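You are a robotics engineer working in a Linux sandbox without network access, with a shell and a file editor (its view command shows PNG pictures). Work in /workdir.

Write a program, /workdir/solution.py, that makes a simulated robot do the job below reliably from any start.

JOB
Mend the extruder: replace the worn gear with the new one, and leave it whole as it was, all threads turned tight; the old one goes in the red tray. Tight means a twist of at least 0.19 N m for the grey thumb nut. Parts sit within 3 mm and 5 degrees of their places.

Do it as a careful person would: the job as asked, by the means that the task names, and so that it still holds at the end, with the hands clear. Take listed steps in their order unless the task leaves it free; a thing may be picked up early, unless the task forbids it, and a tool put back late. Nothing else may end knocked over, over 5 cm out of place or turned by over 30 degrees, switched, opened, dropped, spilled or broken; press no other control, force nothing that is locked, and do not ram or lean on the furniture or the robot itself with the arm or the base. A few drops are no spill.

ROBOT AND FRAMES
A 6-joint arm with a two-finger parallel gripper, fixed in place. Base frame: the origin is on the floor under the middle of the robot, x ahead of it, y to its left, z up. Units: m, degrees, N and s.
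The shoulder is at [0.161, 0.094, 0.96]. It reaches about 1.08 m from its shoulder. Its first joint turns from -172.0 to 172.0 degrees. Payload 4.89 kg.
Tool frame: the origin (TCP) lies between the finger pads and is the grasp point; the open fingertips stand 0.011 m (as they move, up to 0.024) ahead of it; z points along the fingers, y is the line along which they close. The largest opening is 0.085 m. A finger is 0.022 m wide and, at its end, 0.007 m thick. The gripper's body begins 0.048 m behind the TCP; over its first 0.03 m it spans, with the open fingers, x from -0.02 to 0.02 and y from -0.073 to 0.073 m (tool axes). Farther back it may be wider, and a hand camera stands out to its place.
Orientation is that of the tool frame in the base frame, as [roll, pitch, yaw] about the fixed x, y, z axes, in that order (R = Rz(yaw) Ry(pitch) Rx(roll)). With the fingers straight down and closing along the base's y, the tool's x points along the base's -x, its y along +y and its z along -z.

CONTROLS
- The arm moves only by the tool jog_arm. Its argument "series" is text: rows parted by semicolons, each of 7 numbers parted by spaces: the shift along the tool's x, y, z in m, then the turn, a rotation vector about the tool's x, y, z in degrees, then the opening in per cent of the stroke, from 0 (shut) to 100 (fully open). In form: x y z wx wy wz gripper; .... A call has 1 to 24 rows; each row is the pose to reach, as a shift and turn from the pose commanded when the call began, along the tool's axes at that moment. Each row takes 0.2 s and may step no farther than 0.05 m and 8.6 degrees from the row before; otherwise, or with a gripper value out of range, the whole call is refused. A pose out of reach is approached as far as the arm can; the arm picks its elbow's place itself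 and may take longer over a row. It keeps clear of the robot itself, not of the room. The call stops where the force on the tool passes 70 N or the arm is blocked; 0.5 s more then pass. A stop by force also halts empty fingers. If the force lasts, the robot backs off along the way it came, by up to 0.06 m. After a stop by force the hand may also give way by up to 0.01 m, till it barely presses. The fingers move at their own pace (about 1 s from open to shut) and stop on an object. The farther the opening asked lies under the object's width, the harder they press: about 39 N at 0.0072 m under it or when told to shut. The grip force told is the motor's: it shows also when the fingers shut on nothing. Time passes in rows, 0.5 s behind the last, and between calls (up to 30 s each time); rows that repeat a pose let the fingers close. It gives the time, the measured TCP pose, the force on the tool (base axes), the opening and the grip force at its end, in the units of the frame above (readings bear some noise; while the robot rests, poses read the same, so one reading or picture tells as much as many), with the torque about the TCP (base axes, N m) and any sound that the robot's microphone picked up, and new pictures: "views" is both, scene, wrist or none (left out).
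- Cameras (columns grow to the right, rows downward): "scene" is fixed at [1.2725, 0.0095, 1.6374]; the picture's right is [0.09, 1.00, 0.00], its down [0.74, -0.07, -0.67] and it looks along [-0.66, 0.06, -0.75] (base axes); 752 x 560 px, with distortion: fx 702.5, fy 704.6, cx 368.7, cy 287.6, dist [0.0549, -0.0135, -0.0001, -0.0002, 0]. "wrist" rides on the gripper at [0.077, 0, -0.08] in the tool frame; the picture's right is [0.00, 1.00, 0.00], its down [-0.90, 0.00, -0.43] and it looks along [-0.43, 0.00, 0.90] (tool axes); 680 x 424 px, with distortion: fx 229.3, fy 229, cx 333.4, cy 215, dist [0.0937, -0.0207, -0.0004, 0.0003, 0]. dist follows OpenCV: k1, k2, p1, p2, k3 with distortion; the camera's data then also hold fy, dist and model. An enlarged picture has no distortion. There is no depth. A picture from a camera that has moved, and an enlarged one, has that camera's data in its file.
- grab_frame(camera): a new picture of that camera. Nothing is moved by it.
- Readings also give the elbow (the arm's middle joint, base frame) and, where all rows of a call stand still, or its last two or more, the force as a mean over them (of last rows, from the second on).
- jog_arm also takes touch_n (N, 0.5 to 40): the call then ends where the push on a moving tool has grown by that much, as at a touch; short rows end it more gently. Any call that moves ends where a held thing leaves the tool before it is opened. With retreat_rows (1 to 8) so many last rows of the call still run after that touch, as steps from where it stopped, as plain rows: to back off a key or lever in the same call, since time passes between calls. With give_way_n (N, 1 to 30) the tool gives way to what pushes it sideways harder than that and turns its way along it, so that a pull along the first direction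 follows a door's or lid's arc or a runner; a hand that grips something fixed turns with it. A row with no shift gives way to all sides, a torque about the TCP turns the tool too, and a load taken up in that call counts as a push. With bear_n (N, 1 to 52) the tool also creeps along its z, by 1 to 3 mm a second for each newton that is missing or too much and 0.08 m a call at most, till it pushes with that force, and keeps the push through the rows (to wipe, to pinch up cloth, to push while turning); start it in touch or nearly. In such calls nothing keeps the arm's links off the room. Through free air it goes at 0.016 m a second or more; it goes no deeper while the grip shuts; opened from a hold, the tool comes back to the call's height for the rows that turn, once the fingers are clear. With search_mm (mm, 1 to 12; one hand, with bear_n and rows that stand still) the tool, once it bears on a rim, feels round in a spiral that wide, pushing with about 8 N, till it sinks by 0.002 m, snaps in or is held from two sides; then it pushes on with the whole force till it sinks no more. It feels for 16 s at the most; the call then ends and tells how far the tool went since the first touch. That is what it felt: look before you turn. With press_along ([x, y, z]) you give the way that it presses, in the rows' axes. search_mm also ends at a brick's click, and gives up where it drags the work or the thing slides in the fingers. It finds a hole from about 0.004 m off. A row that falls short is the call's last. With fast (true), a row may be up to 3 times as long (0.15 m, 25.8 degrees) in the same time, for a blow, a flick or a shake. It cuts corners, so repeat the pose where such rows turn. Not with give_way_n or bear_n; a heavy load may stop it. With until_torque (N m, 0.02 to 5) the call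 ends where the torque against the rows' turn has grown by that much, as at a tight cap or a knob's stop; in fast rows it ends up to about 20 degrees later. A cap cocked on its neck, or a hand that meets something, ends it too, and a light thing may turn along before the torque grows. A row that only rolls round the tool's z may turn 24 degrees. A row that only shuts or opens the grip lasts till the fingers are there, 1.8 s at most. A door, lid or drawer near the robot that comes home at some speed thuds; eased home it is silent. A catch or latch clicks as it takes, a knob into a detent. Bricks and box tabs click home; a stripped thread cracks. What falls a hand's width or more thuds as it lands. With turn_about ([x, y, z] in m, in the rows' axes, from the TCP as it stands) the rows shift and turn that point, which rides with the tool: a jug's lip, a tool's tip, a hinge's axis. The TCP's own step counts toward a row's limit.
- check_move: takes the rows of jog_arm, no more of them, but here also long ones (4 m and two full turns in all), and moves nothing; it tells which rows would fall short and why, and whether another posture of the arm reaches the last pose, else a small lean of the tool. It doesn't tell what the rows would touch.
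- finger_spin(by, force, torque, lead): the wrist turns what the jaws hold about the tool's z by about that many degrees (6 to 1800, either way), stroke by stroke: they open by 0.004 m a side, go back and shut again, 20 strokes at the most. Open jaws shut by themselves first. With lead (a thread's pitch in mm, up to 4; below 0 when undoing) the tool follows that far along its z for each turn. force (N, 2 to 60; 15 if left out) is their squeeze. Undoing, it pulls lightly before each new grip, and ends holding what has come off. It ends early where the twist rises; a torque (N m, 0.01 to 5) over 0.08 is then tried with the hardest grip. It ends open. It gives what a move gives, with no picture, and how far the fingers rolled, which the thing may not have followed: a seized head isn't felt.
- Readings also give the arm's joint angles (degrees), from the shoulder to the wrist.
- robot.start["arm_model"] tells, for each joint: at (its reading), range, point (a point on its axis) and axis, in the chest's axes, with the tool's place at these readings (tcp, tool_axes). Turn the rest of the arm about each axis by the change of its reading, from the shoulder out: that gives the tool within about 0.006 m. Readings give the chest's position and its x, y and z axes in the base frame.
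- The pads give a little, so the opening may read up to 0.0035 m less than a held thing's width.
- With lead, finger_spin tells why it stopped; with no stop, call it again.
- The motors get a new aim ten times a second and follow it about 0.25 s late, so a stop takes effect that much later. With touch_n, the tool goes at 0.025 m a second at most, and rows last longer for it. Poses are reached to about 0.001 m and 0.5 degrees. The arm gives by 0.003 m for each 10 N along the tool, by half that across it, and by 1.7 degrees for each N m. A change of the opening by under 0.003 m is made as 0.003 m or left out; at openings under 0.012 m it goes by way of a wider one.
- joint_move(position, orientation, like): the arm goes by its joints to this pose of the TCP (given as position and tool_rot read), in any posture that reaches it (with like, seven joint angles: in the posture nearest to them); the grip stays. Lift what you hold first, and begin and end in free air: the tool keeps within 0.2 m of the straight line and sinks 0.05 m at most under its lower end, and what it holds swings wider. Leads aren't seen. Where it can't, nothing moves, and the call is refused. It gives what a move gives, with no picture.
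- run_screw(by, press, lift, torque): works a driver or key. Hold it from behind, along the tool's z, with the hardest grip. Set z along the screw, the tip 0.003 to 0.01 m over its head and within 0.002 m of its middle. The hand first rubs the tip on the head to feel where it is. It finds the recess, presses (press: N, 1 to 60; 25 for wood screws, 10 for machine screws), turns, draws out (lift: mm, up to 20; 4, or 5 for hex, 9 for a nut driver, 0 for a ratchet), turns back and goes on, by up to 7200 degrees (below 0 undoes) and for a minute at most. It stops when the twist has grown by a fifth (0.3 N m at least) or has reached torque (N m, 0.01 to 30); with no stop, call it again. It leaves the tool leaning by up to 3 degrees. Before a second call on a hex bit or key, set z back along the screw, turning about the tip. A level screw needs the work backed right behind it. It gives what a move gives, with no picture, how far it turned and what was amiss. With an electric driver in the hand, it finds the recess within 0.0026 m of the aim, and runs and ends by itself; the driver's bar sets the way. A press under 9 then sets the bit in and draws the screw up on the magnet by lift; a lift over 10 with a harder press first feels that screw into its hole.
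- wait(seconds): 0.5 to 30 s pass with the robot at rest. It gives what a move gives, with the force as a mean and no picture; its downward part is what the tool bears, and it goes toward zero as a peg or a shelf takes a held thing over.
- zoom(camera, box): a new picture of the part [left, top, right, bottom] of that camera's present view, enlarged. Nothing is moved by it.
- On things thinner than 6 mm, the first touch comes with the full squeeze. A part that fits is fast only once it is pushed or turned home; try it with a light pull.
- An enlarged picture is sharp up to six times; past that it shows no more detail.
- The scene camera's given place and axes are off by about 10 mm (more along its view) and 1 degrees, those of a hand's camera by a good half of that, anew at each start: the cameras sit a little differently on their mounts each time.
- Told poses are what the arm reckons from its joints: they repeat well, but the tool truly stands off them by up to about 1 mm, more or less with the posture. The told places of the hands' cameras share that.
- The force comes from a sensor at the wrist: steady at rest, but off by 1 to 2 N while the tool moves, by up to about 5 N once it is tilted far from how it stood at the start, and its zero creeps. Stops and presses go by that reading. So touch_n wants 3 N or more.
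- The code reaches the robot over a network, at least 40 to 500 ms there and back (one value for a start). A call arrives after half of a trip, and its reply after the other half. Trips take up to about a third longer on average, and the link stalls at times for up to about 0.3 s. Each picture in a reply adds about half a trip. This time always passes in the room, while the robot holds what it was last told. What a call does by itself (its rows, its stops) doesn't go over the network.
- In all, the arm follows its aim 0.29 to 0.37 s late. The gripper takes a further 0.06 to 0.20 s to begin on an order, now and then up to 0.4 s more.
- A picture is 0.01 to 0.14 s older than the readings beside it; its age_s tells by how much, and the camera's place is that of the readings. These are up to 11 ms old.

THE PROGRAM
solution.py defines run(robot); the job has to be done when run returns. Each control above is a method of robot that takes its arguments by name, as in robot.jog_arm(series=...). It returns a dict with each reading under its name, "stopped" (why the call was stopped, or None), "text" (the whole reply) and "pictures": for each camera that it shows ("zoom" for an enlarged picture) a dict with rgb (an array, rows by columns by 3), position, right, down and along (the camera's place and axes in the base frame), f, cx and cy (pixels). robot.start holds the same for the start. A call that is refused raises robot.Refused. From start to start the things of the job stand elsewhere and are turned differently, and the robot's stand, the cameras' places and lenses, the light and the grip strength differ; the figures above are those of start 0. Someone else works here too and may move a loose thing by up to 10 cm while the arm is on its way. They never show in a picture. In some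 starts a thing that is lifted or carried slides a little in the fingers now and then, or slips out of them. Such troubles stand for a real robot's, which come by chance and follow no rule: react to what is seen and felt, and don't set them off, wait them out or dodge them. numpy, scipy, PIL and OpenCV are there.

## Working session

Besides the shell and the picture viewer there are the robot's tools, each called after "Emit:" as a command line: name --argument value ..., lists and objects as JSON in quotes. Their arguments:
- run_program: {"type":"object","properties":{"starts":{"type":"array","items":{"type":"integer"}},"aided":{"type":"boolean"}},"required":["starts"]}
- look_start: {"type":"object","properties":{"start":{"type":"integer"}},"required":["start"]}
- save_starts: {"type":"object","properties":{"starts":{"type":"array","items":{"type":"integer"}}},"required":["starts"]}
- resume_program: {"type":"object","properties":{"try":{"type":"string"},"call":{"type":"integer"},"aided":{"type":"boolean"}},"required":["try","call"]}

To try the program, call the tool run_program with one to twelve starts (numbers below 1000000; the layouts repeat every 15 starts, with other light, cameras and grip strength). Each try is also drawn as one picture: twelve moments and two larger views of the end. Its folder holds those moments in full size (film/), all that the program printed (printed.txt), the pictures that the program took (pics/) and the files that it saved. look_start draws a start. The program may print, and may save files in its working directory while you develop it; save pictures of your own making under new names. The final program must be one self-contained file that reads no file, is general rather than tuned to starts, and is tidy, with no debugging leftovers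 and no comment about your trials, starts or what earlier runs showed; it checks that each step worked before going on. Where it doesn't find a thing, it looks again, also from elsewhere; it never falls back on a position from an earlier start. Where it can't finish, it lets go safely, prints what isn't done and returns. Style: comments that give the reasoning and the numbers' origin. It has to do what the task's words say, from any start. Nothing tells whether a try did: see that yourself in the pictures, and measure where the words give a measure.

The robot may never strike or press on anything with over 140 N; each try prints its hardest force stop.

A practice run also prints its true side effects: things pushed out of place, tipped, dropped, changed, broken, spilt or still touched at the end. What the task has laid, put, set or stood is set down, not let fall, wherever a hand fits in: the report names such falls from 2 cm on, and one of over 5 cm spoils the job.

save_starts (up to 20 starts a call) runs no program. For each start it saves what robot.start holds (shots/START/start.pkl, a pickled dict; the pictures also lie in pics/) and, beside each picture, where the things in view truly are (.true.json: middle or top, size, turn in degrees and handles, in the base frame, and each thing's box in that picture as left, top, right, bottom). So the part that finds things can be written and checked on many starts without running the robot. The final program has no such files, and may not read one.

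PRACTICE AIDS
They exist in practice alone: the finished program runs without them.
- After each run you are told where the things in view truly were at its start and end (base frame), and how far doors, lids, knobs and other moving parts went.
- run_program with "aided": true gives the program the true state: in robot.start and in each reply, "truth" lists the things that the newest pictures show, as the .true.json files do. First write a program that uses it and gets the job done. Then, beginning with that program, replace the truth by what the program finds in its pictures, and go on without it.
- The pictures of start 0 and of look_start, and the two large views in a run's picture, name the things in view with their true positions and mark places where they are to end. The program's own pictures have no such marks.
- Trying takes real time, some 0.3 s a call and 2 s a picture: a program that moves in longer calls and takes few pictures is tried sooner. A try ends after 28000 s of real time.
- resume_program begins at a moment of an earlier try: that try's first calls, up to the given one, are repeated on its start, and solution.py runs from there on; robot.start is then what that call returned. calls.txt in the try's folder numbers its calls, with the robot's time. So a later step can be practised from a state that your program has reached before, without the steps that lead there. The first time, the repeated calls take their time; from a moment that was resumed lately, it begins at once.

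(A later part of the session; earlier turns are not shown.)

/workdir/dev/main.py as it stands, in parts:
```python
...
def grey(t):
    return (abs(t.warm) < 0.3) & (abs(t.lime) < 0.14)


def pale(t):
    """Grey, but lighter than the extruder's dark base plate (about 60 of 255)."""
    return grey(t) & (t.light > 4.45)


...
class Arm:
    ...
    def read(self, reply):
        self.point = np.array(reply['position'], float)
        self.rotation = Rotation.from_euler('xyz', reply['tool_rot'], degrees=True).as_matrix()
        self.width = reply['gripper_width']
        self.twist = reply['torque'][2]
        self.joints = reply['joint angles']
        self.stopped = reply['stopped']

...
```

```bash
cd /workdir && sed -n 900,1400p dev/main.py; cat dev/build.sh; cat dev/wrap.py; cat dev/summ.py
```

```text
    def on_thread(self):
        """A light pull of 4 mm tells whether the held nut is on its thread."""
        arm = self.arm
        arm.jog([[0, 0, -0.0008 * min(i, 5), 0, 0, 0] for i in range(1, 8)], touch_n=3)
        arm.aim[2] = arm.point[2] if arm.stopped else arm.aim[2] + 0.004
        self.check_hold()
        return bool(arm.stopped)

    def unscrew(self, nut):
        turned = 0
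        for _ in range(14):   # twice the strokes that six turns take
            turned += self.arm.roll(self.arm.roll_room(1), PITCH)
            if turned > 5 * 360 and not self.on_thread():
                return
            self.regrip(nut, 1)
        raise Mishap('it does not come off its thread')

    def screw_on(self, nut):
        """Start the nut that stands on its stud, run it down and tighten it."""
        arm = self.arm
        arm.roll(arm.roll_room(1))   # backwards first, so that the thread is caught before the jaws open
        arm.roll(arm.roll_room(-1), bear_n=4)
        if not self.on_thread():
            raise Mishap('the thread did not catch')
        nut.seated = True
        for _ in range(4):   # these leave over a turn; a fast stroke would overshoot the seat
            self.regrip(nut, -1)
            arm.roll(arm.roll_room(-1), PITCH, until_torque=0.15)
        self.tighten(nut)

    def tighten(self, nut):
        """Turn slowly till the nut meets the bridge, then step by step till it is tight."""
        arm = self.arm
        arm.grip(nut.opening)
        zero = arm.twist
        self.regrip(nut, -1)
        met, tight_readings = False, 0
        for _ in range(50):
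            if arm.roll_room(-1) > -10:
                self.regrip(nut, -1)
            if not met:
                arm.roll(arm.roll_room(-1), PITCH, step=6, until_torque=0.1)
                met = bool(arm.stopped)
                continue
            # The twist grows by 0.011 N m a degree. It dips while the jaws slip from one of the
            # nut's lobes to the next, and it may jump as they catch, so one reading isn't trusted.
            arm.roll(-np.clip((TIGHT - abs(arm.twist - zero)) / 0.011, 3, 6), PITCH, step=3)
            self.check_hold()
            tight_readings += arm.twist - zero > TIGHT
            if tight_readings == 2:
                return
        raise GiveUp(f'the {nut.name} does not get tight')

    # ---- putting down

    def let_go(self):
        part = self.held
        part.pose, self.held = self.held_pose(), None
        self.arm.grip(part.opening)
        self.rise()

    def set_down(self, pose):
        """Lower the held part, with the tool at the pose's yaw, till the surface takes it, and let go."""
        part, arm, yaw = self.held, self.arm, pose[3]
        point = self.tcp_for(pose, yaw)
        lean = max(self.level, arm.lean_for(point + 0.03 * UP, yaw))
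        self.hover(point, yaw, lean=lean)
        arm.move(point + 0.03 * UP, yaw, lean)
        met = arm.feel(point[2] + 0.008, 3, step=0.005) or arm.feel(point[2] - 0.025, 3)
        self.check_hold()
        if not met:
            raise Mishap('nothing was there to take it')
        early = arm.point[2] - point[2]
        if early > 0.005:   # if it only hangs lower than thought, the next try touches at the same height
            self.grasp[2] += min(early, 0.012)
            raise Mishap('it met something too early')
        self.let_go()
        part.pose[2] = pose[2]

    def park(self, part):
        """Take a part off and lay it on the bench."""
        spot = self.free_spot(part)
        self.take(part)
        self.set_down(spot)

    def discard(self, part):
        """Take the worn gear off and lay it in the tray, whose floor is 0.004 thick."""
        self.tray, _ = self.locate('red tray', TRAY, self.tray)
        floor = self.tray + [0, 0, 0.004, 0]
        self.take(part)
        self.set_down(np.r_[floor[:3], self.best_grip(part, floor)[0]])
        self.tray, view = self.locate('red tray', TRAY, self.tray)
        pose, score = view.search(part.shape, part.pose, 0.03)
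        if score < 0.4 or apart(pose, self.tray) > 0.025:
            raise Mishap('it does not lie in the tray')

    def fit(self, part):
        """Take a part from the bench and put it over its pin, down on its seat."""
        self.take(part)
        yaw = wrap(self.extruder[3] - self.grasp[3]) if part.shape.oblong else self.work_yaw()
        self.hover(self.tcp_for(self.seat_of(part), yaw), yaw, lean=self.level)
        self.check_hold()
        # One picture can't tell a slide down from a slide along, so a part that moved is taken anew.
        expected = self.held_pose()
        seen = self.close_look(part, expected, 0.004)
        if seen is None or apart(seen, expected) > 0.001:
            self.set_down(self.free_spot(part))
            raise Mishap('it has slid in the fingers')
        self.note_grasp(seen)
        self.sight_extruder()
        seat = self.seat_of(part)
        if part.shape.oblong:
            yaw += wrap(seat[3] - self.grasp[3] - yaw)
        if not self.thread_on(part, self.tcp_for(seat, yaw), yaw):
            self.set_down(self.free_spot(part))   # standing on the bench levels it again
            raise Mishap('it does not go over its pin')
        if part.shape is NUT:   # its twist is proof enough
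            self.screw_on(part)
            self.let_go()
            return
        part.seated = True
        self.let_go()
        if self.camera.zoom(seat, part.top, part.shape.span + 0.01).search(part.shape, seat, 0.004)[1] < 0.4:
            raise Mishap('it did not stay on its seat')

    def thread_on(self, part, home, yaw):
        """Lower the held part over its pin till the TCP is at home. Tells whether it got there."""
        arm = self.arm
        over = (part.pin - part.seat + 0.004) * UP
        # A nut sinks to 0.0065 over its seat, where the thread begins; on the stud's tip it is 0.008.
        slack = 0.0072 if part.shape is NUT else 0.0025
        self.hover(home, yaw, lean=self.level)
        # Twice at the measured place, then round it, as far out as a bore finds its pin.
        for shift in [np.zeros(3)] * 2 + [spin(a) @ [0.0009, 0, 0] for a in (0, 180, 60, 240, 120, 300)]:
            arm.settle(home + shift + over, yaw, self.level)
            met = arm.feel(home[2] - 0.004, 5)
            self.check_hold()
            if part is self.new:
                self.mesh(home[2])
            if arm.point[2] - home[2] < slack:
                return met or arm.point[2] > home[2] - 0.0025
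            arm.move(np.r_[arm.aim[:2], home[2]] + over, arm.yaw, self.level)
        return False

    def mesh(self, home):
        """A gear that stands on the pinion's teeth, 0.011 high, is turned by quarter teeth till it drops."""
        arm = self.arm
        for _ in range(9):
            if not 0.0025 < arm.point[2] - home < 0.014:
                return
            yaw = arm.yaw + 3
            arm.move(np.r_[self.tcp_for(self.held_pose(), yaw)[:2], home + 0.0135], yaw, self.level)
            arm.feel(home - 0.004, 5)
            self.check_hold()

    # ---- the whole job

    def clear_hand(self):
        """After a mishap: keep a free part that is still held, else open, and rise."""
        arm, part = self.arm, self.held
        arm.grip(arm.opening)   # gives empty jaws the time to shut
        if part is not None and (part.seated or not self.has_hold()):
            self.let_go()
        elif part is None:
            arm.grip(min(max(arm.width + 0.006, 0.036), 0.085))
        self.rise()

    def carry_out(self, step, part):
        """Do one step; after a mishap, see where the part is and try again."""
        self.blocked = []
        for attempt in range(10):
            try:
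                if attempt > 0:
                    self.clear_hand()
                    if self.held is None and part.pose is not None:
                        self.hunt(part)
                step(part)
                return
            except Mishap as mishap:
                print(f'{part.name}: {mishap}')
        raise GiveUp(f'the {part.name} keeps going wrong')

    def mend(self):
        self.survey()
        while self.steps:
            self.carry_out(*self.steps[0])
            self.steps.pop(0)

    def stand_clear(self):
        """Lay down whatever is still held, and draw the hand up and back."""
        arm = self.arm
        self.clear_hand()
        if self.held is not None:
            try:
                self.set_down(self.free_spot(self.held))
            except (Mishap, GiveUp):   # then on whatever lies below
                arm.feel(self.bench, 3, step=0.005)
                self.let_go()
        self.look_at(arm.aim - 0.12 * spin(arm.heading(arm.aim))[:, 0], height=0.28)


def run(robot):
    job = Job(robot)
    for stage in (job.mend, job.stand_clear):
        try:
            stage()
        except (GiveUp, Mishap, robot.Refused) as trouble:
            print(f'Stopped: {trouble}.')
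    if job.steps:
        print('Not done: ' + ', '.join(f'{step.__name__} the {part.name}' for step, part in job.steps) + '.')
    else:
        print('The new gear is in, both nuts are tight and the worn gear lies in the tray.')
#!/bin/bash
cd /workdir; cat dev/main.py dev/wrap.py > solution.py; [ -n "$1" ] && echo "_OPT.update($1)" >> solution.py; [ -n "$2" ] && cat $2 >> solution.py; python3 -m py_compile solution.py && echo built; date


# ======== development wrapper (not part of the program) ========
import functools, pickle, traceback
_run = run
np.set_printoptions(precision=4, suppress=True, linewidth=200)
_OPT = dict()
_LOG = []
_TR = []
_print = print
def print(*a, **k):
    _TR.append('** ' + ' '.join(str(x) for x in a)); _print('#%d' % _STATE['n'], *a, **k)
_STATE = dict(n=0, depth=0, clock=0.0, job=None)
def _s(v):
    if isinstance(v, np.ndarray): return '[' + ' '.join('%.4f' % x for x in v.ravel()[:8]) + ']'
    if isinstance(v, float): return '%.4f' % v
    if isinstance(v, Part): return v.name
    if isinstance(v, Shape): return [k for k, s in globals().items() if s is v][0]
    if isinstance(v, (tuple, list)): return '(' + ','.join(_s(x) for x in v[:6]) + ')' if len(v) < 7 else '(..%d)' % len(v)
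    if callable(v): return getattr(v, '__name__', 'fn')
    if isinstance(v, (View, Clutter)): return 'view'
    return str(v)[:60]
def _trace(cls, name, enter=True):
    f = getattr(cls, name)
    @functools.wraps(f)
    def g(self, *a, **k):
        pad = ' ' * _STATE['depth']
        if enter: _TR.append('%s> %s %s  [#%d t=%.0f]' % (pad, name, ' '.join(_s(x) for x in a), _STATE['n'], _STATE['clock']))
        _STATE['depth'] += 1
        try: r = f(self, *a, **k)
        finally: _STATE['depth'] -= 1
        extra = ''
        if cls is View:
            extra = ' q=%s' % (getattr(self, 'quality', ''),) if name == 'trace' else ''
            _LOG.append(dict(call=getattr(self, 'call', 0), fn=name, shape=_s(a[0]), args=a[1:], eye=self.eye, axes=self.axes, out=r))
            extra += ' pic#%s' % getattr(self, 'call', 0)
        if name == 'hunt': extra = ' pose=%s seated=%s' % (_s(a[0].pose), a[0].seated)
        if name == 'adjust': extra = ' err=%s ext=%s' % (_s(self.camera.error * [1e3, 1e3, 1e3, 57.3, 57.3, 57.3]), _s(self.extruder))
        if name == 'settle': extra = ' miss=%s' % _s((self.point - a[0]) * 1000)
        if name in ('feel', 'roll'): extra = ' p=%s tw=%.2f w=%.4f j6=%.0f %s' % (_s(self.point), self.twist, self.width, self.joints[6], (self.stopped or '')[:50])
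        if r is not None or extra: _TR.append('%s< %s %s -> %s%s' % (pad, name, '' if enter else ' '.join(_s(x) for x in a), _s(r), extra))
        return r
    setattr(cls, name, g)
for _n in [n for n in vars(Job) if not n.startswith('_') and n not in ('rise', 'hover', 'work_yaw', 'seat_of', 'room', 'within_reach', 'sightings', 'check_hold', 'held_pose', 'tcp_for', 'best_grip', 'adjust', 'regrip', 'look_at', 'twins', 'note_grasp', 'has_hold', 'mend') and callable(getattr(Job, n))]:
    _trace(Job, _n)
_trace(Job, 'adjust', False)
for _n in ('search', 'trace'): _trace(View, _n, False)
_trace(Job, 'best_grip', False)
for _n in ('settle', 'feel', 'roll'): _trace(Arm, _n, False)
_vinit = View.__init__
def _vi(self, picture, *a, **k):
    _vinit(self, picture, *a, **k); self.call = picture.get('_call', 0)
View.__init__ = _vi
class _Proxy:
    def __init__(s, robot): s._r = robot; s.start = robot.start; s.Refused = robot.Refused; s.calls = []
    def __getattr__(s, name):
        f = getattr(s._r, name)
        def g(**k):
            r = f(**k); _STATE['n'] += 1; _STATE['clock'] = r.get('clock', _STATE['clock'])
            for p in r.get('pictures', {}).values(): p['_call'] = _STATE['n']
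            s.calls.append(dict(n=_STATE['n'], name=name, args=k, reply={a: b for a, b in r.items() if a != 'pictures'}))
            odd = [l for l in r['text'].split('\n') if not l.startswith(('clock', 'position', 'tool_rot', 'wrist_force', 'torque', 'gripper_width', 'grasp_force', 'joint', 'elbow', 'chest', 'mean force')) and 'changed by as much' not in l]
            if odd and name not in ('zoom', 'grab_frame'): _TR.append('   !! #%d %s' % (_STATE['n'], ' | '.join(odd)[:300]))
            return r
        return g
def _breakaway(job):
    # development check: undo each nut slowly and note the twist
    arm = job.arm
    for nut in job.nuts:
        arm.opening = nut.opening; job.hover(job.seat_of(nut), job.work_yaw()); job.sight_extruder(); nut.pose = job.seat_of(nut)
        job.hover(nut.pose, job.work_yaw()); job.close_on(nut, job.work_yaw()); arm.grip(nut.opening)
        for i in range(6):
            z = arm.twist; arm.grip(0)
            if arm.width < 0.0257 - 0.0000 or i == 5: break
            arm.grip(nut.opening); arm.roll(7)
        tw = []
        for i in range(14): arm.roll(3, PITCH, step=3); tw.append(z - arm.twist)
        print('breakaway', nut.name, ' '.join('%.2f' % t for t in tw)); arm.grip(nut.opening); job.rise()
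_mend = Job.mend
def _mend2(self):
    _mend(self)
    if _OPT.get('breakaway'): _breakaway(self)
Job.mend = _mend2
def run(robot):
    p = _Proxy(robot)
    try: _run(p)
    except Exception: print(traceback.format_exc())
    finally:
        print('END t=%.0f calls=%d' % (_STATE['clock'], _STATE['n']))
        open('trace.txt', 'w').write('\n'.join(_TR) + '\n')
        pickle.dump(dict(calls=p.calls, vision=_LOG), open('log.pkl', 'wb'))
import sys,re,glob,pickle
import numpy as np
for d in sorted(glob.glob('runs/%s_*'%sys.argv[1]),key=lambda x:int(x.split('start')[-1])):
    T=open(d+'/trace.txt').read().split('\n')
    tw=[];last=None;fits=[];sc=[];cur=None;n=0;intight=False
    for l in T:
        if '> tighten' in l: intight=True; seq=[]
        elif intight and '> let_go' in l: intight=False; tw.append('%s(%d)'%(' '.join(seq[-3:]),len(seq)))
        if intight and '< roll' in l and re.search(r'roll -\d\.',l): seq.append(re.search(r'tw=(\S+)',l).group(1))
        if '> fit ' in l: cur=l.split('> fit ')[1].split('  ')[0]; fits.append([cur.replace('thumb ','').replace('ball ','')[:8],0,0])
        if '> transfer' in l: cur=None
        if cur and '< settle' in l: fits[-1][1]+=1
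        if cur and '< feel' in l: fits[-1][2]+=1
        m=re.search(r'< search (\w+) .* (0.0080|0.0300) -> .*,([\d.]+)\)',l)
        if m and last and '> let_go' in last: sc.append(m.group(1)[:4]+' '+m.group(3)[:4])
        last=l
    print(d[5:],'tw',tw,'| fits',' '.join('%s:%d/%d'%tuple(f) for f in fits),'|',' '.join(sc))
    for l in T:
        if l.startswith('**') and 'END' not in l: print('     ',l[:150])
```

```bash
cd /workdir && python3 - <<'E'
s=open('dev/main.py').read()
s=s.replace('''    """Grey, but lighter than the extruder's dark base plate (about 60 of 255)."""
    return grey(t) & (t.light > 4.45)''','''    """Grey like the worn gear (light 4.8 and more), not like the extruder's base plate (4.3 to 4.6)."""
    return grey(t) & (t.light > 4.55)''')
open('dev/main.py','w').write(s)
E
dev/build.sh "breakaway=True"
```

```text
built
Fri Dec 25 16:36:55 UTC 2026
```

Emit:
run_program --starts '[120,121,122,123,124,125,126,127,128,129,130,133]' --aided true

```text
start 120: the program ran to its end; ended at 771 s after 424 calls; force stops 0; side effects: none; picture: runs/014_start120/film.png
truly, at the start (base frame, m): new gear middle [0.785, -0.1, 0.811], turned -34.0 degrees; blue bridge middle [0.82, 0.05, 0.891], turned -90.0 degrees; grey thumb nut middle [0.82, 0.104, 0.902], turned -90.0 degrees; grey thumb nut middle [0.82, -0.004, 0.902], turned -90.0 degrees; worn gear middle [0.82, 0.042, 0.869], turned -90.0 degrees; tray top [0.79, -0.245, 0.804], turned -90.0 degrees; red tray middle [0.79, -0.245, 0.81], turned -90.0 degrees
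truly, at the end (base frame, m): new gear middle [0.821, 0.042, 0.869], turned 7.0 degrees; blue bridge middle [0.82, 0.05, 0.892], turned -86.0 degrees; grey thumb nut middle [0.817, 0.103, 0.902], turned 68.0 degrees; grey thumb nut middle [0.823, -0.005, 0.903], turned 81.0 degrees; worn gear middle [0.79, -0.245, 0.815], turned -87.0 degrees; tray top [0.79, -0.245, 0.804], turned -90.0 degrees; extruder middle [0.82, 0.049, 0.851], turned -87.0 degrees; grey printed cover middle [0.975, 0.11, 0.815], turned -90.0 degrees; extruder leaflet middle [0.781, 0.342, 0.8], turned -91.0 degrees; sanding block middle [0.99, -0.05, 0.815], turned -75.0 degrees; green misprint middle [1.03, 0.195, 0.817], turned -90.0 degrees; purple misprint middle [1.01, 0.25, 0.818], turned -90.0 degrees; red tray middle [0.79, -0.245, 0.81], turned -90.0 degrees
truly, parts that move: brass insert of the orange mount slides from 0 (shut) to 10 (open) mm: 0 at the start, 0 to 0 on the way, 0 at the end; brass insert of the blue mount slides from 0 (shut) to 10 (open) mm: 0 at the start, 0 to 0 on the way, 0 at the end; kitchen scale tare button slides from 0 (shut) to 2 (open) mm: -0 at the start, -0 to -0 on the way, -0 at the end
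#392 breakaway first thumb nut 0.30 0.27 0.16 0.15 0.17 0.13 0.11 0.08 0.04 0.05 0.03 0.03 0.02 0.03
#419 breakaway second thumb nut 0.25 0.31 0.26 0.22 0.12 0.13 0.12 0.09 0.05 0.07 0.04 0.04 -0.01 0.04
#424 The new gear is in, both nuts are tight and the worn gear lies in the tray.
#424 END t=771 calls=424

start 121: the program ran to its end; ended at 792 s after 434 calls; force stops 0; side effects: none; picture: runs/014_start121/film.png
truly, at the start (base frame, m): new gear middle [0.994, -0.259, 0.811], turned 173.0 degrees; ball bearing middle [0.92, -0.058, 0.884], turned -90.0 degrees; blue bridge middle [0.92, -0.05, 0.891], turned -90.0 degrees; grey thumb nut middle [0.92, 0.004, 0.902], turned -90.0 degrees; grey thumb nut middle [0.92, -0.104, 0.902], turned -90.0 degrees; worn gear middle [0.92, -0.058, 0.869], turned -90.0 degrees; tray top [0.89, -0.345, 0.804], turned -90.0 degrees; extruder middle [0.92, -0.05, 0.851], turned -90.0 degrees
truly, at the end (base frame, m): new gear middle [0.921, -0.057, 0.869], turned -143.0 degrees; blue bridge middle [0.921, -0.049, 0.891], turned -91.0 degrees; grey thumb nut middle [0.922, 0.004, 0.902], turned 93.0 degrees; grey thumb nut middle [0.921, -0.104, 0.903], turned 86.0 degrees; worn gear middle [0.893, -0.339, 0.815], turned -97.0 degrees; tray top [0.89, -0.345, 0.804], turned -90.0 degrees; extruder middle [0.921, -0.05, 0.851], turned -91.0 degrees; grey printed cover middle [1.075, 0.01, 0.815], turned -90.0 degrees; extruder leaflet middle [0.959, 0.274, 0.8], turned -93.0 degrees; sanding block middle [1.09, -0.15, 0.815], turned -75.0 degrees; green misprint middle [1.13, 0.095, 0.817], turned -90.0 degrees; purple misprint middle [1.11, 0.15, 0.818], turned -90.0 degrees
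truly, parts that move: brass insert of the orange mount slides from 0 (shut) to 10 (open) mm: 0 at the start, 0 to 0 on the way, 0 at the end; kitchen scale tare button slides from 0 (shut) to 2 (open) mm: -0 at the start, -0 to -0 on the way, -0 at the end; brass insert of the blue mount slides from 0 (shut) to 10 (open) mm: 0 at the start, 0 to 0 on the way, 0 at the end
#402 breakaway first thumb nut 0.22 0.18 0.12 0.09 0.16 0.06 0.05 0.05 0.05 0.05 0.03 0.03 0.01 0.00
#429 breakaway second thumb nut 0.31 0.34 0.19 0.22 0.12 0.18 0.14 0.09 0.09 0.06 0.03 0.06 0.03 0.01
#434 The new gear is in, both nuts are tight and the worn gear lies in the tray.
#434 END t=792 calls=434

start 122: the program ran to its end; ended at 787 s after 454 calls; force stops 0; side effects: none; picture: runs/014_start122/film.png
truly, at the start (base frame, m): new gear middle [0.766, -0.126, 0.811], turned -56.0 degrees; blue bridge middle [0.77, 0.05, 0.891], turned -90.0 degrees; grey thumb nut middle [0.77, 0.104, 0.902], turned -90.0 degrees; grey thumb nut middle [0.77, -0.004, 0.902], turned -90.0 degrees; worn gear middle [0.77, 0.042, 0.869], turned -90.0 degrees; tray top [0.74, -0.245, 0.804], turned -90.0 degrees; extruder middle [0.77, 0.05, 0.851], turned -90.0 degrees; grey printed cover middle [0.925, 0.11, 0.815], turned -90.0 degrees; red tray middle [0.74, -0.245, 0.81], turned -90.0 degrees; sanding block middle [0.94, -0.05, 0.815], turned -75.0 degrees; extruder leaflet middle [0.742, 0.31, 0.8], turned -93.0 degrees
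truly, at the end (base frame, m): new gear middle [0.771, 0.042, 0.869], turned -36.0 degrees; blue bridge middle [0.77, 0.051, 0.892], turned -89.0 degrees; grey thumb nut middle [0.769, 0.104, 0.903], turned 101.0 degrees; grey thumb nut middle [0.772, -0.004, 0.903], turned 87.0 degrees; worn gear middle [0.745, -0.249, 0.815], turned -95.0 degrees; tray top [0.74, -0.245, 0.804], turned -90.0 degrees; extruder middle [0.77, 0.05, 0.851], turned -89.0 degrees; extruder leaflet middle [0.742, 0.31, 0.8], turned -93.0 degrees; grey printed cover middle [0.925, 0.11, 0.815], turned -90.0 degrees; sanding block middle [0.94, -0.05, 0.815], turned -75.0 degrees; green misprint middle [0.98, 0.195, 0.817], turned -90.0 degrees; red tray middle [0.74, -0.245, 0.81], turned -90.0 degrees; purple misprint middle [0.96, 0.25, 0.818], turned -90.0 degrees
truly, parts that move: brass insert of the orange mount slides from 0 (shut) to 10 (open) mm: 0 at the start, 0 to 0 on the way, 0 at the end; brass insert of the blue mount slides from 0 (shut) to 10 (open) mm: 0 at the start, 0 to 0 on the way, 0 at the end; kitchen scale tare button slides from 0 (shut) to 2 (open) mm: -0 at the start, -0 to -0 on the way, -0 at the end
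#415 breakaway first thumb nut 0.25 0.23 0.16 0.14 0.10 0.08 0.06 0.06 0.02 0.01 0.02 0.02 0.01 0.02
#449 breakaway second thumb nut 0.33 0.30 0.22 0.22 0.17 0.13 0.11 0.09 0.08 0.07 0.03 0.05 0.02 0.04
#454 The new gear is in, both nuts are tight and the worn gear lies in the tray.
#454 END t=787 calls=454

start 123: the program ran to its end; ended at 831 s after 443 calls; force stops 0; side effects: none; picture: runs/014_start123/film.png
truly, at the start (base frame, m): new gear middle [0.78, -0.29, 0.811], turned 104.0 degrees; blue bridge middle [0.82, -0.1, 0.891], turned -90.0 degrees; grey thumb nut middle [0.82, -0.046, 0.902], turned -90.0 degrees; grey thumb nut middle [0.82, -0.154, 0.902], turned -90.0 degrees; worn gear middle [0.82, -0.108, 0.869], turned -90.0 degrees; tray top [0.79, -0.395, 0.804], turned -90.0 degrees; extruder leaflet middle [0.797, 0.18, 0.8], turned -92.0 degrees
truly, at the end (base frame, m): new gear middle [0.821, -0.109, 0.869], turned 126.0 degrees; ball bearing middle [0.82, -0.109, 0.884], turned -46.0 degrees; blue bridge middle [0.82, -0.1, 0.891], turned -89.0 degrees; grey thumb nut middle [0.818, -0.047, 0.902], turned 102.0 degrees; grey thumb nut middle [0.822, -0.155, 0.902], turned 85.0 degrees; worn gear middle [0.789, -0.395, 0.815], turned -89.0 degrees; tray top [0.79, -0.395, 0.804], turned -90.0 degrees; extruder middle [0.82, -0.101, 0.851], turned -88.0 degrees; extruder leaflet middle [0.797, 0.18, 0.8], turned -92.0 degrees; grey printed cover middle [0.975, -0.04, 0.815], turned -90.0 degrees; sanding block middle [0.99, -0.2, 0.815], turned -75.0 degrees; purple misprint middle [1.01, 0.1, 0.818], turned -90.0 degrees; green misprint middle [1.03, 0.045, 0.817], turned -90.0 degrees
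truly, parts that move: brass insert of the orange mount slides from 0 (shut) to 10 (open) mm: 0 at the start, 0 to 0 on the way, 0 at the end; brass insert of the blue mount slides from 0 (shut) to 10 (open) mm: 0 at the start, 0 to 0 on the way, 0 at the end; kitchen scale tare button slides from 0 (shut) to 2 (open) mm: -0 at the start, -0 to -0 on the way, -0 at the end
#222 ball bearing: it slipped out of the fingers
#404 breakaway first thumb nut 0.37 0.21 0.27 0.22 0.15 0.11 0.10 0.09 0.02 0.05 0.05 0.03 0.01 0.02
#438 breakaway second thumb nut 0.24 0.35 0.30 0.25 0.21 0.19 0.14 0.12 0.12 0.09 0.06 0.07 0.04 0.05
#443 The new gear is in, both nuts are tight and the worn gear lies in the tray.
#443 END t=831 calls=443

start 124: the program ran to its end; ended at 837 s after 435 calls; force stops 0; side effects: none; picture: runs/014_start124/film.png
truly, at the start (base frame, m): new gear middle [0.904, 0.149, 0.811], turned 43.0 degrees; blue bridge middle [0.87, 0.0, 0.891], turned -90.0 degrees; grey thumb nut middle [0.87, 0.054, 0.902], turned -90.0 degrees; grey thumb nut middle [0.87, -0.054, 0.902], turned -90.0 degrees; worn gear middle [0.87, -0.008, 0.869], turned -90.0 degrees; tray top [0.803, -0.161, 0.804], turned -85.0 degrees
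truly, at the end (base frame, m): new gear middle [0.871, -0.007, 0.869], turned 124.0 degrees; blue bridge middle [0.871, 0.001, 0.892], turned -89.0 degrees; grey thumb nut middle [0.87, 0.055, 0.903], turned 84.0 degrees; grey thumb nut middle [0.873, -0.053, 0.903], turned 86.0 degrees; worn gear middle [0.802, -0.161, 0.815], turned -87.0 degrees; tray top [0.803, -0.161, 0.804], turned -85.0 degrees; extruder middle [0.871, 0.001, 0.851], turned -88.0 degrees; red tray middle [0.803, -0.161, 0.81], turned -85.0 degrees; grey printed cover middle [1.025, 0.06, 0.815], turned -90.0 degrees; extruder leaflet middle [0.871, 0.308, 0.8], turned -93.0 degrees; sanding block middle [1.04, -0.1, 0.815], turned -75.0 degrees; green misprint middle [1.08, 0.145, 0.817], turned -90.0 degrees; purple misprint middle [1.06, 0.2, 0.818], turned -90.0 degrees
truly, parts that move: brass insert of the orange mount slides from 0 (shut) to 10 (open) mm: 0 at the start, 0 to 0 on the way, 0 at the end; kitchen scale tare button slides from 0 (shut) to 2 (open) mm: -0 at the start, -0 to -0 on the way, -0 at the end; scrap mill crank turns from 0 (shut) to 360 (open) degrees: 0 at the start, 0 to 0 on the way, 0 at the end; brass insert of the blue mount slides from 0 (shut) to 10 (open) mm: 0 at the start, 0 to 0 on the way, 0 at the end
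#404 breakaway first thumb nut 0.33 0.27 0.17 0.20 0.10 0.10 0.09 0.06 0.06 0.02 0.04 0.02 0.03 0.02
#430 breakaway second thumb nut 0.31 0.29 0.19 0.21 0.16 0.15 0.07 0.08 0.04 0.03 0.05 0.04 0.02 0.03
#435 The new gear is in, both nuts are tight and the worn gear lies in the tray.
#435 END t=837 calls=435

start 125: the program ran to its end; ended at 865 s after 482 calls; force stops 0; side effects: none; picture: runs/014_start125/film.png
truly, at the start (base frame, m): new gear middle [0.841, -0.196, 0.811], turned -35.0 degrees; blue bridge middle [0.82, -0.05, 0.891], turned -90.0 degrees; grey thumb nut middle [0.82, 0.004, 0.902], turned -90.0 degrees; grey thumb nut middle [0.82, -0.104, 0.902], turned -90.0 degrees; worn gear middle [0.82, -0.058, 0.869], turned -90.0 degrees; tray top [0.79, -0.345, 0.804], turned -90.0 degrees; extruder middle [0.82, -0.05, 0.851], turned -90.0 degrees; red tray middle [0.79, -0.345, 0.81], turned -90.0 degrees
truly, at the end (base frame, m): new gear middle [0.821, -0.058, 0.869], turned -77.0 degrees; blue bridge middle [0.821, -0.049, 0.891], turned -90.0 degrees; grey thumb nut middle [0.82, 0.004, 0.902], turned 98.0 degrees; grey thumb nut middle [0.821, -0.104, 0.902], turned 86.0 degrees; worn gear middle [0.795, -0.35, 0.815], turned -86.0 degrees; tray top [0.79, -0.345, 0.804], turned -90.0 degrees; extruder middle [0.821, -0.05, 0.851], turned -90.0 degrees; grey printed cover middle [0.975, 0.01, 0.815], turned -90.0 degrees; extruder leaflet middle [0.804, 0.26, 0.8], turned -96.0 degrees; sanding block middle [0.99, -0.15, 0.815], turned -75.0 degrees; green misprint middle [1.03, 0.095, 0.817], turned -90.0 degrees; purple misprint middle [1.01, 0.15, 0.818], turned -90.0 degrees
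truly, parts that move: brass insert of the orange mount slides from 0 (shut) to 10 (open) mm: 0 at the start, 0 to 0 on the way, 0 at the end; brass insert of the blue mount slides from 0 (shut) to 10 (open) mm: 0 at the start, 0 to 0 on the way, 0 at the end; kitchen scale tare button slides from 0 (shut) to 2 (open) mm: -0 at the start, -0 to -0 on the way, -0 at the end
#228 ball bearing: it is not where it was
#443 breakaway first thumb nut 0.32 0.21 0.24 0.20 0.19 0.16 0.12 0.07 0.07 0.06 0.03 0.03 0.04 0.01
#477 breakaway second thumb nut 0.38 0.28 0.28 0.22 0.18 0.12 0.12 0.08 0.06 0.06 0.03 0.03 0.02 0.03
#482 The new gear is in, both nuts are tight and the worn gear lies in the tray.
#482 END t=865 calls=482

start 126: the program ran to its end; ended at 781 s after 418 calls; force stops 0; side effects: none; picture: runs/014_start126/film.png
truly, at the start (base frame, m): new gear middle [0.764, -0.165, 0.811], turned -117.0 degrees; blue bridge middle [0.82, 0.0, 0.891], turned -90.0 degrees; grey thumb nut middle [0.82, 0.054, 0.902], turned -90.0 degrees; grey thumb nut middle [0.82, -0.054, 0.902], turned -90.0 degrees; worn gear middle [0.82, -0.008, 0.869], turned -90.0 degrees; tray top [0.79, -0.295, 0.804], turned -90.0 degrees; extruder middle [0.82, 0.0, 0.851], turned -90.0 degrees
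truly, at the end (base frame, m): new gear middle [0.82, -0.008, 0.869], turned -104.0 degrees; blue bridge middle [0.82, 0.0, 0.892], turned -90.0 degrees; grey thumb nut middle [0.82, 0.054, 0.903], turned 85.0 degrees; grey thumb nut middle [0.82, -0.054, 0.903], turned 87.0 degrees; worn gear middle [0.789, -0.296, 0.815], turned -97.0 degrees; tray top [0.79, -0.295, 0.804], turned -90.0 degrees; extruder middle [0.82, 0.0, 0.851], turned -90.0 degrees; extruder leaflet middle [0.78, 0.279, 0.8], turned -94.0 degrees; grey printed cover middle [0.975, 0.06, 0.815], turned -90.0 degrees; sanding block middle [0.99, -0.1, 0.815], turned -75.0 degrees; green misprint middle [1.03, 0.145, 0.817], turned -90.0 degrees; purple misprint middle [1.01, 0.2, 0.818], turned -90.0 degrees; red tray middle [0.79, -0.295, 0.81], turned -90.0 degrees
truly, parts that move: brass insert of the orange mount slides from 0 (shut) to 10 (open) mm: 0 at the start, 0 to 0 on the way, 0 at the end; brass insert of the blue mount slides from 0 (shut) to 10 (open) mm: 0 at the start, 0 to 0 on the way, 0 at the end; kitchen scale tare button slides from 0 (shut) to 2 (open) mm: -0 at the start, -0 to -0 on the way, -0 at the end
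#384 breakaway first thumb nut 0.26 0.16 0.20 0.15 0.14 0.12 0.09 0.08 0.06 0.04 0.02 0.04 0.04 0.03
#412 breakaway second thumb nut 0.22 0.25 0.18 0.13 0.11 0.12 0.10 0.08 0.07 0.05 0.06 0.05 0.04 0.05
#418 The new gear is in, both nuts are tight and the worn gear lies in the tray.
#418 END t=781 calls=418

start 127: the program ran to its end; ended at 734 s after 438 calls; force stops 0; side effects: none; picture: runs/014_start127/film.png
truly, at the start (base frame, m): new gear middle [0.95, -0.254, 0.811], turned 155.0 degrees; blue bridge middle [0.87, 0.05, 0.891], turned -90.0 degrees; grey thumb nut middle [0.87, 0.104, 0.902], turned -90.0 degrees; grey thumb nut middle [0.87, -0.004, 0.902], turned -90.0 degrees; worn gear middle [0.87, 0.042, 0.869], turned -90.0 degrees; tray top [0.819, -0.14, 0.804], turned -99.0 degrees
truly, at the end (base frame, m): new gear middle [0.871, 0.042, 0.869], turned 175.0 degrees; blue bridge middle [0.871, 0.05, 0.892], turned -90.0 degrees; grey thumb nut middle [0.871, 0.104, 0.903], turned 84.0 degrees; grey thumb nut middle [0.871, -0.004, 0.903], turned 87.0 degrees; worn gear middle [0.818, -0.141, 0.815], turned -86.0 degrees; tray top [0.819, -0.14, 0.804], turned -99.0 degrees; extruder middle [0.871, 0.05, 0.851], turned -90.0 degrees; red tray middle [0.819, -0.14, 0.81], turned -99.0 degrees; grey printed cover middle [1.025, 0.11, 0.815], turned -90.0 degrees; sanding block middle [1.04, -0.05, 0.815], turned -75.0 degrees; extruder leaflet middle [0.884, 0.373, 0.8], turned -84.0 degrees; green misprint middle [1.08, 0.195, 0.817], turned -90.0 degrees; purple misprint middle [1.06, 0.25, 0.818], turned -90.0 degrees
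truly, parts that move: brass insert of the orange mount slides from 0 (shut) to 10 (open) mm: 0 at the start, 0 to 0 on the way, 0 at the end; kitchen scale tare button slides from 0 (shut) to 2 (open) mm: -0 at the start, -0 to -0 on the way, -0 at the end
#405 breakaway first thumb nut 0.23 0.23 0.20 0.11 0.12 0.11 0.08 0.02 0.03 0.02 0.02 0.03 0.03 0.03
#433 breakaway second thumb nut 0.23 0.26 0.23 0.17 0.15 0.13 0.11 0.11 0.06 0.03 0.04 0.04 0.03 0.04
#438 The new gear is in, both nuts are tight and the worn gear lies in the tray.
#438 END t=734 calls=438

start 128: the program ran to its end; ended at 705 s after 431 calls; force stops 0; side effects: none; picture: runs/014_start128/film.png
truly, at the start (base frame, m): new gear middle [0.746, -0.226, 0.811], turned -55.0 degrees; blue bridge middle [0.82, -0.05, 0.891], turned -90.0 degrees; grey thumb nut middle [0.82, 0.004, 0.902], turned -90.0 degrees; grey thumb nut middle [0.82, -0.104, 0.902], turned -90.0 degrees; worn gear middle [0.82, -0.058, 0.869], turned -90.0 degrees; tray top [0.79, -0.345, 0.804], turned -90.0 degrees; extruder leaflet middle [0.783, 0.232, 0.8], turned -93.0 degrees
truly, at the end (base frame, m): new gear middle [0.821, -0.057, 0.869], turned -37.0 degrees; blue bridge middle [0.82, -0.049, 0.892], turned -91.0 degrees; grey thumb nut middle [0.821, 0.005, 0.903], turned 87.0 degrees; grey thumb nut middle [0.82, -0.103, 0.903], turned 85.0 degrees; worn gear middle [0.788, -0.344, 0.815], turned -85.0 degrees; tray top [0.79, -0.345, 0.804], turned -90.0 degrees; extruder middle [0.82, -0.049, 0.851], turned -90.0 degrees; extruder leaflet middle [0.783, 0.232, 0.8], turned -93.0 degrees; grey printed cover middle [0.975, 0.01, 0.815], turned -90.0 degrees; sanding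 block middle [0.99, -0.15, 0.815], turned -75.0 degrees; green misprint middle [1.03, 0.095, 0.817], turned -90.0 degrees; purple misprint middle [1.01, 0.15, 0.818], turned -90.0 degrees
truly, parts that move: brass insert of the orange mount slides from 0 (shut) to 10 (open) mm: 0 at the start, 0 to 0 on the way, 0 at the end; brass insert of the blue mount slides from 0 (shut) to 10 (open) mm: 0 at the start, 0 to 0 on the way, 0 at the end; kitchen scale tare button slides from 0 (shut) to 2 (open) mm: -0 at the start, -0 to -0 on the way, -0 at the end
#402 breakaway first thumb nut 0.30 0.24 0.18 0.16 0.13 0.11 0.08 0.06 0.05 0.03 0.01 0.03 0.02 0.02
#426 breakaway second thumb nut 0.32 0.27 0.14 0.18 0.16 0.07 0.07 0.05 0.02 0.06 0.02 0.04 0.01 0.01
#431 The new gear is in, both nuts are tight and the worn gear lies in the tray.
#431 END t=705 calls=431

start 129: the program ran to its end; ended at 758 s after 447 calls; force stops 0; side effects: none; picture: runs/014_start129/film.png
truly, at the start (base frame, m): new gear middle [0.819, -0.116, 0.811], turned -86.0 degrees; blue bridge middle [0.92, 0.05, 0.891], turned -90.0 degrees; grey thumb nut middle [0.92, 0.104, 0.902], turned -90.0 degrees; grey thumb nut middle [0.92, -0.004, 0.902], turned -90.0 degrees; worn gear middle [0.92, 0.042, 0.869], turned -90.0 degrees; tray top [0.978, -0.181, 0.804], turned 180.0 degrees
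truly, at the end (base frame, m): new gear middle [0.922, 0.042, 0.869], turned -76.0 degrees; ball bearing middle [0.921, 0.042, 0.884], turned -76.0 degrees; blue bridge middle [0.922, 0.05, 0.892], turned -90.0 degrees; grey thumb nut middle [0.921, 0.104, 0.903], turned 86.0 degrees; grey thumb nut middle [0.922, -0.004, 0.903], turned 86.0 degrees; worn gear middle [0.981, -0.181, 0.815], turned -86.0 degrees; tray top [0.978, -0.181, 0.804], turned 180.0 degrees; extruder middle [0.921, 0.05, 0.851], turned -90.0 degrees; grey printed cover middle [1.075, 0.11, 0.815], turned -90.0 degrees; extruder leaflet middle [0.899, 0.35, 0.8], turned -94.0 degrees; sanding block middle [1.09, -0.05, 0.815], turned -75.0 degrees; red tray middle [0.978, -0.181, 0.81], turned 180.0 degrees; green misprint middle [1.13, 0.195, 0.817], turned -90.0 degrees; purple misprint middle [1.11, 0.25, 0.818], turned -90.0 degrees
truly, parts that move: brass insert of the orange mount slides from 0 (shut) to 10 (open) mm: 0 at the start, 0 to 0 on the way, 0 at the end; kitchen scale tare button slides from 0 (shut) to 2 (open) mm: -0 at the start, -0 to -0 on the way, -0 at the end
#414 breakaway first thumb nut 0.30 0.25 0.21 0.18 0.10 0.09 0.12 0.08 0.08 0.04 0.03 0.05 0.03 0.03
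#442 breakaway second thumb nut 0.21 0.28 0.23 0.18 0.13 0.10 0.09 0.09 0.06 0.03 0.04 0.05 0.05 0.04
#447 The new gear is in, both nuts are tight and the worn gear lies in the tray.
#447 END t=758 calls=447

start 130: the program ran to its end; ended at 993 s after 539 calls; force stops 1, the hardest at 70 N; side effects: none; picture: runs/014_start130/film.png
truly, at the start (base frame, m): new gear middle [0.903, -0.194, 0.811], turned -96.0 degrees; blue bridge middle [0.82, 0.05, 0.891], turned -90.0 degrees; grey thumb nut middle [0.82, 0.104, 0.902], turned -90.0 degrees; grey thumb nut middle [0.82, -0.004, 0.902], turned -90.0 degrees; worn gear middle [0.82, 0.042, 0.869], turned -90.0 degrees; tray top [0.758, -0.119, 0.804], turned 151.0 degrees
truly, at the end (base frame, m): new gear middle [0.821, 0.042, 0.869], turned -75.0 degrees; ball bearing middle [0.821, 0.042, 0.884], turned -60.0 degrees; blue bridge middle [0.821, 0.05, 0.892], turned -89.0 degrees; grey thumb nut middle [0.82, 0.104, 0.902], turned 27.0 degrees; grey thumb nut middle [0.821, -0.004, 0.903], turned 85.0 degrees; worn gear middle [0.758, -0.119, 0.815], turned -85.0 degrees; tray top [0.758, -0.119, 0.804], turned 151.0 degrees; extruder middle [0.821, 0.05, 0.851], turned -89.0 degrees; red tray middle [0.758, -0.119, 0.81], turned 151.0 degrees; grey printed cover middle [0.975, 0.11, 0.815], turned -90.0 degrees; extruder leaflet middle [0.782, 0.359, 0.8], turned -89.0 degrees; sanding block middle [0.99, -0.05, 0.815], turned -75.0 degrees; green misprint middle [1.03, 0.195, 0.817], turned -90.0 degrees
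truly, parts that move: kitchen scale tare button slides from 0 (shut) to 2 (open) mm: -0 at the start, -0 to -0 on the way, -0 at the end; brass insert of the blue mount slides from 0 (shut) to 10 (open) mm: 0 at the start, 0 to 0 on the way, 0 at the end; brass insert of the orange mount slides from 0 (shut) to 10 (open) mm: 0 at the start, 0 to 0 on the way, 0 at the end; scrap mill drawer slides from 0 (shut) to 85 (open) mm: 0 at the start, 0 to 0 on the way, 0 at the end
#247 ball bearing: it slipped out of the fingers
#318 second thumb nut: it slipped out of the fingers
#510 breakaway first thumb nut 0.26 0.26 0.21 0.18 0.13 0.11 0.08 0.07 0.06 0.03 0.03 0.03 0.03 0.04
#534 breakaway second thumb nut 0.23 0.30 0.28 0.24 0.19 0.16 0.14 0.11 0.07 0.08 0.02 0.01 0.04 0.06
#539 The new gear is in, both nuts are tight and the worn gear lies in the tray.
#539 END t=993 calls=539

start 133: the program ran to its end; ended at 904 s after 438 calls; force stops 0; side effects: none; picture: runs/014_start133/film.png
truly, at the start (base frame, m): new gear middle [0.88, -0.158, 0.811], turned -90.0 degrees; blue bridge middle [0.92, 0.0, 0.891], turned -90.0 degrees; grey thumb nut middle [0.92, 0.054, 0.902], turned -90.0 degrees; grey thumb nut middle [0.92, -0.054, 0.902], turned -90.0 degrees; worn gear middle [0.92, -0.008, 0.869], turned -90.0 degrees; tray top [0.957, -0.265, 0.804], turned -3.0 degrees
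truly, at the end (base frame, m): new gear middle [0.921, -0.008, 0.869], turned -77.0 degrees; blue bridge middle [0.92, 0.001, 0.892], turned -89.0 degrees; grey thumb nut middle [0.92, 0.054, 0.903], turned 84.0 degrees; grey thumb nut middle [0.921, -0.054, 0.903], turned 86.0 degrees; worn gear middle [0.955, -0.265, 0.815], turned -91.0 degrees; tray top [0.957, -0.265, 0.804], turned -3.0 degrees; extruder middle [0.921, 0.0, 0.851], turned -89.0 degrees; extruder leaflet middle [0.896, 0.267, 0.8], turned -94.0 degrees; grey printed cover middle [1.075, 0.06, 0.815], turned -90.0 degrees; sanding block middle [1.09, -0.1, 0.815], turned -75.0 degrees; green misprint middle [1.13, 0.145, 0.817], turned -90.0 degrees; purple misprint middle [1.11, 0.2, 0.818], turned -90.0 degrees; red tray middle [0.957, -0.265, 0.81], turned -3.0 degrees
truly, parts that move: brass insert of the orange mount slides from 0 (shut) to 10 (open) mm: 0 at the start, 0 to 0 on the way, 0 at the end; kitchen scale tare button slides from 0 (shut) to 2 (open) mm: -0 at the start, -0 to -0 on the way, -0 at the end
#393 breakaway first thumb nut 0.28 0.18 0.22 0.18 0.14 0.11 0.07 0.07 0.05 0.03 0.06 0.04 0.04 0.05
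#433 breakaway second thumb nut 0.33 0.23 0.25 0.18 0.16 0.13 0.09 0.10 0.08 0.05 0.05 0.05 0.03 0.03
#438 The new gear is in, both nuts are tight and the worn gear lies in the tray.
#438 END t=904 calls=438
```

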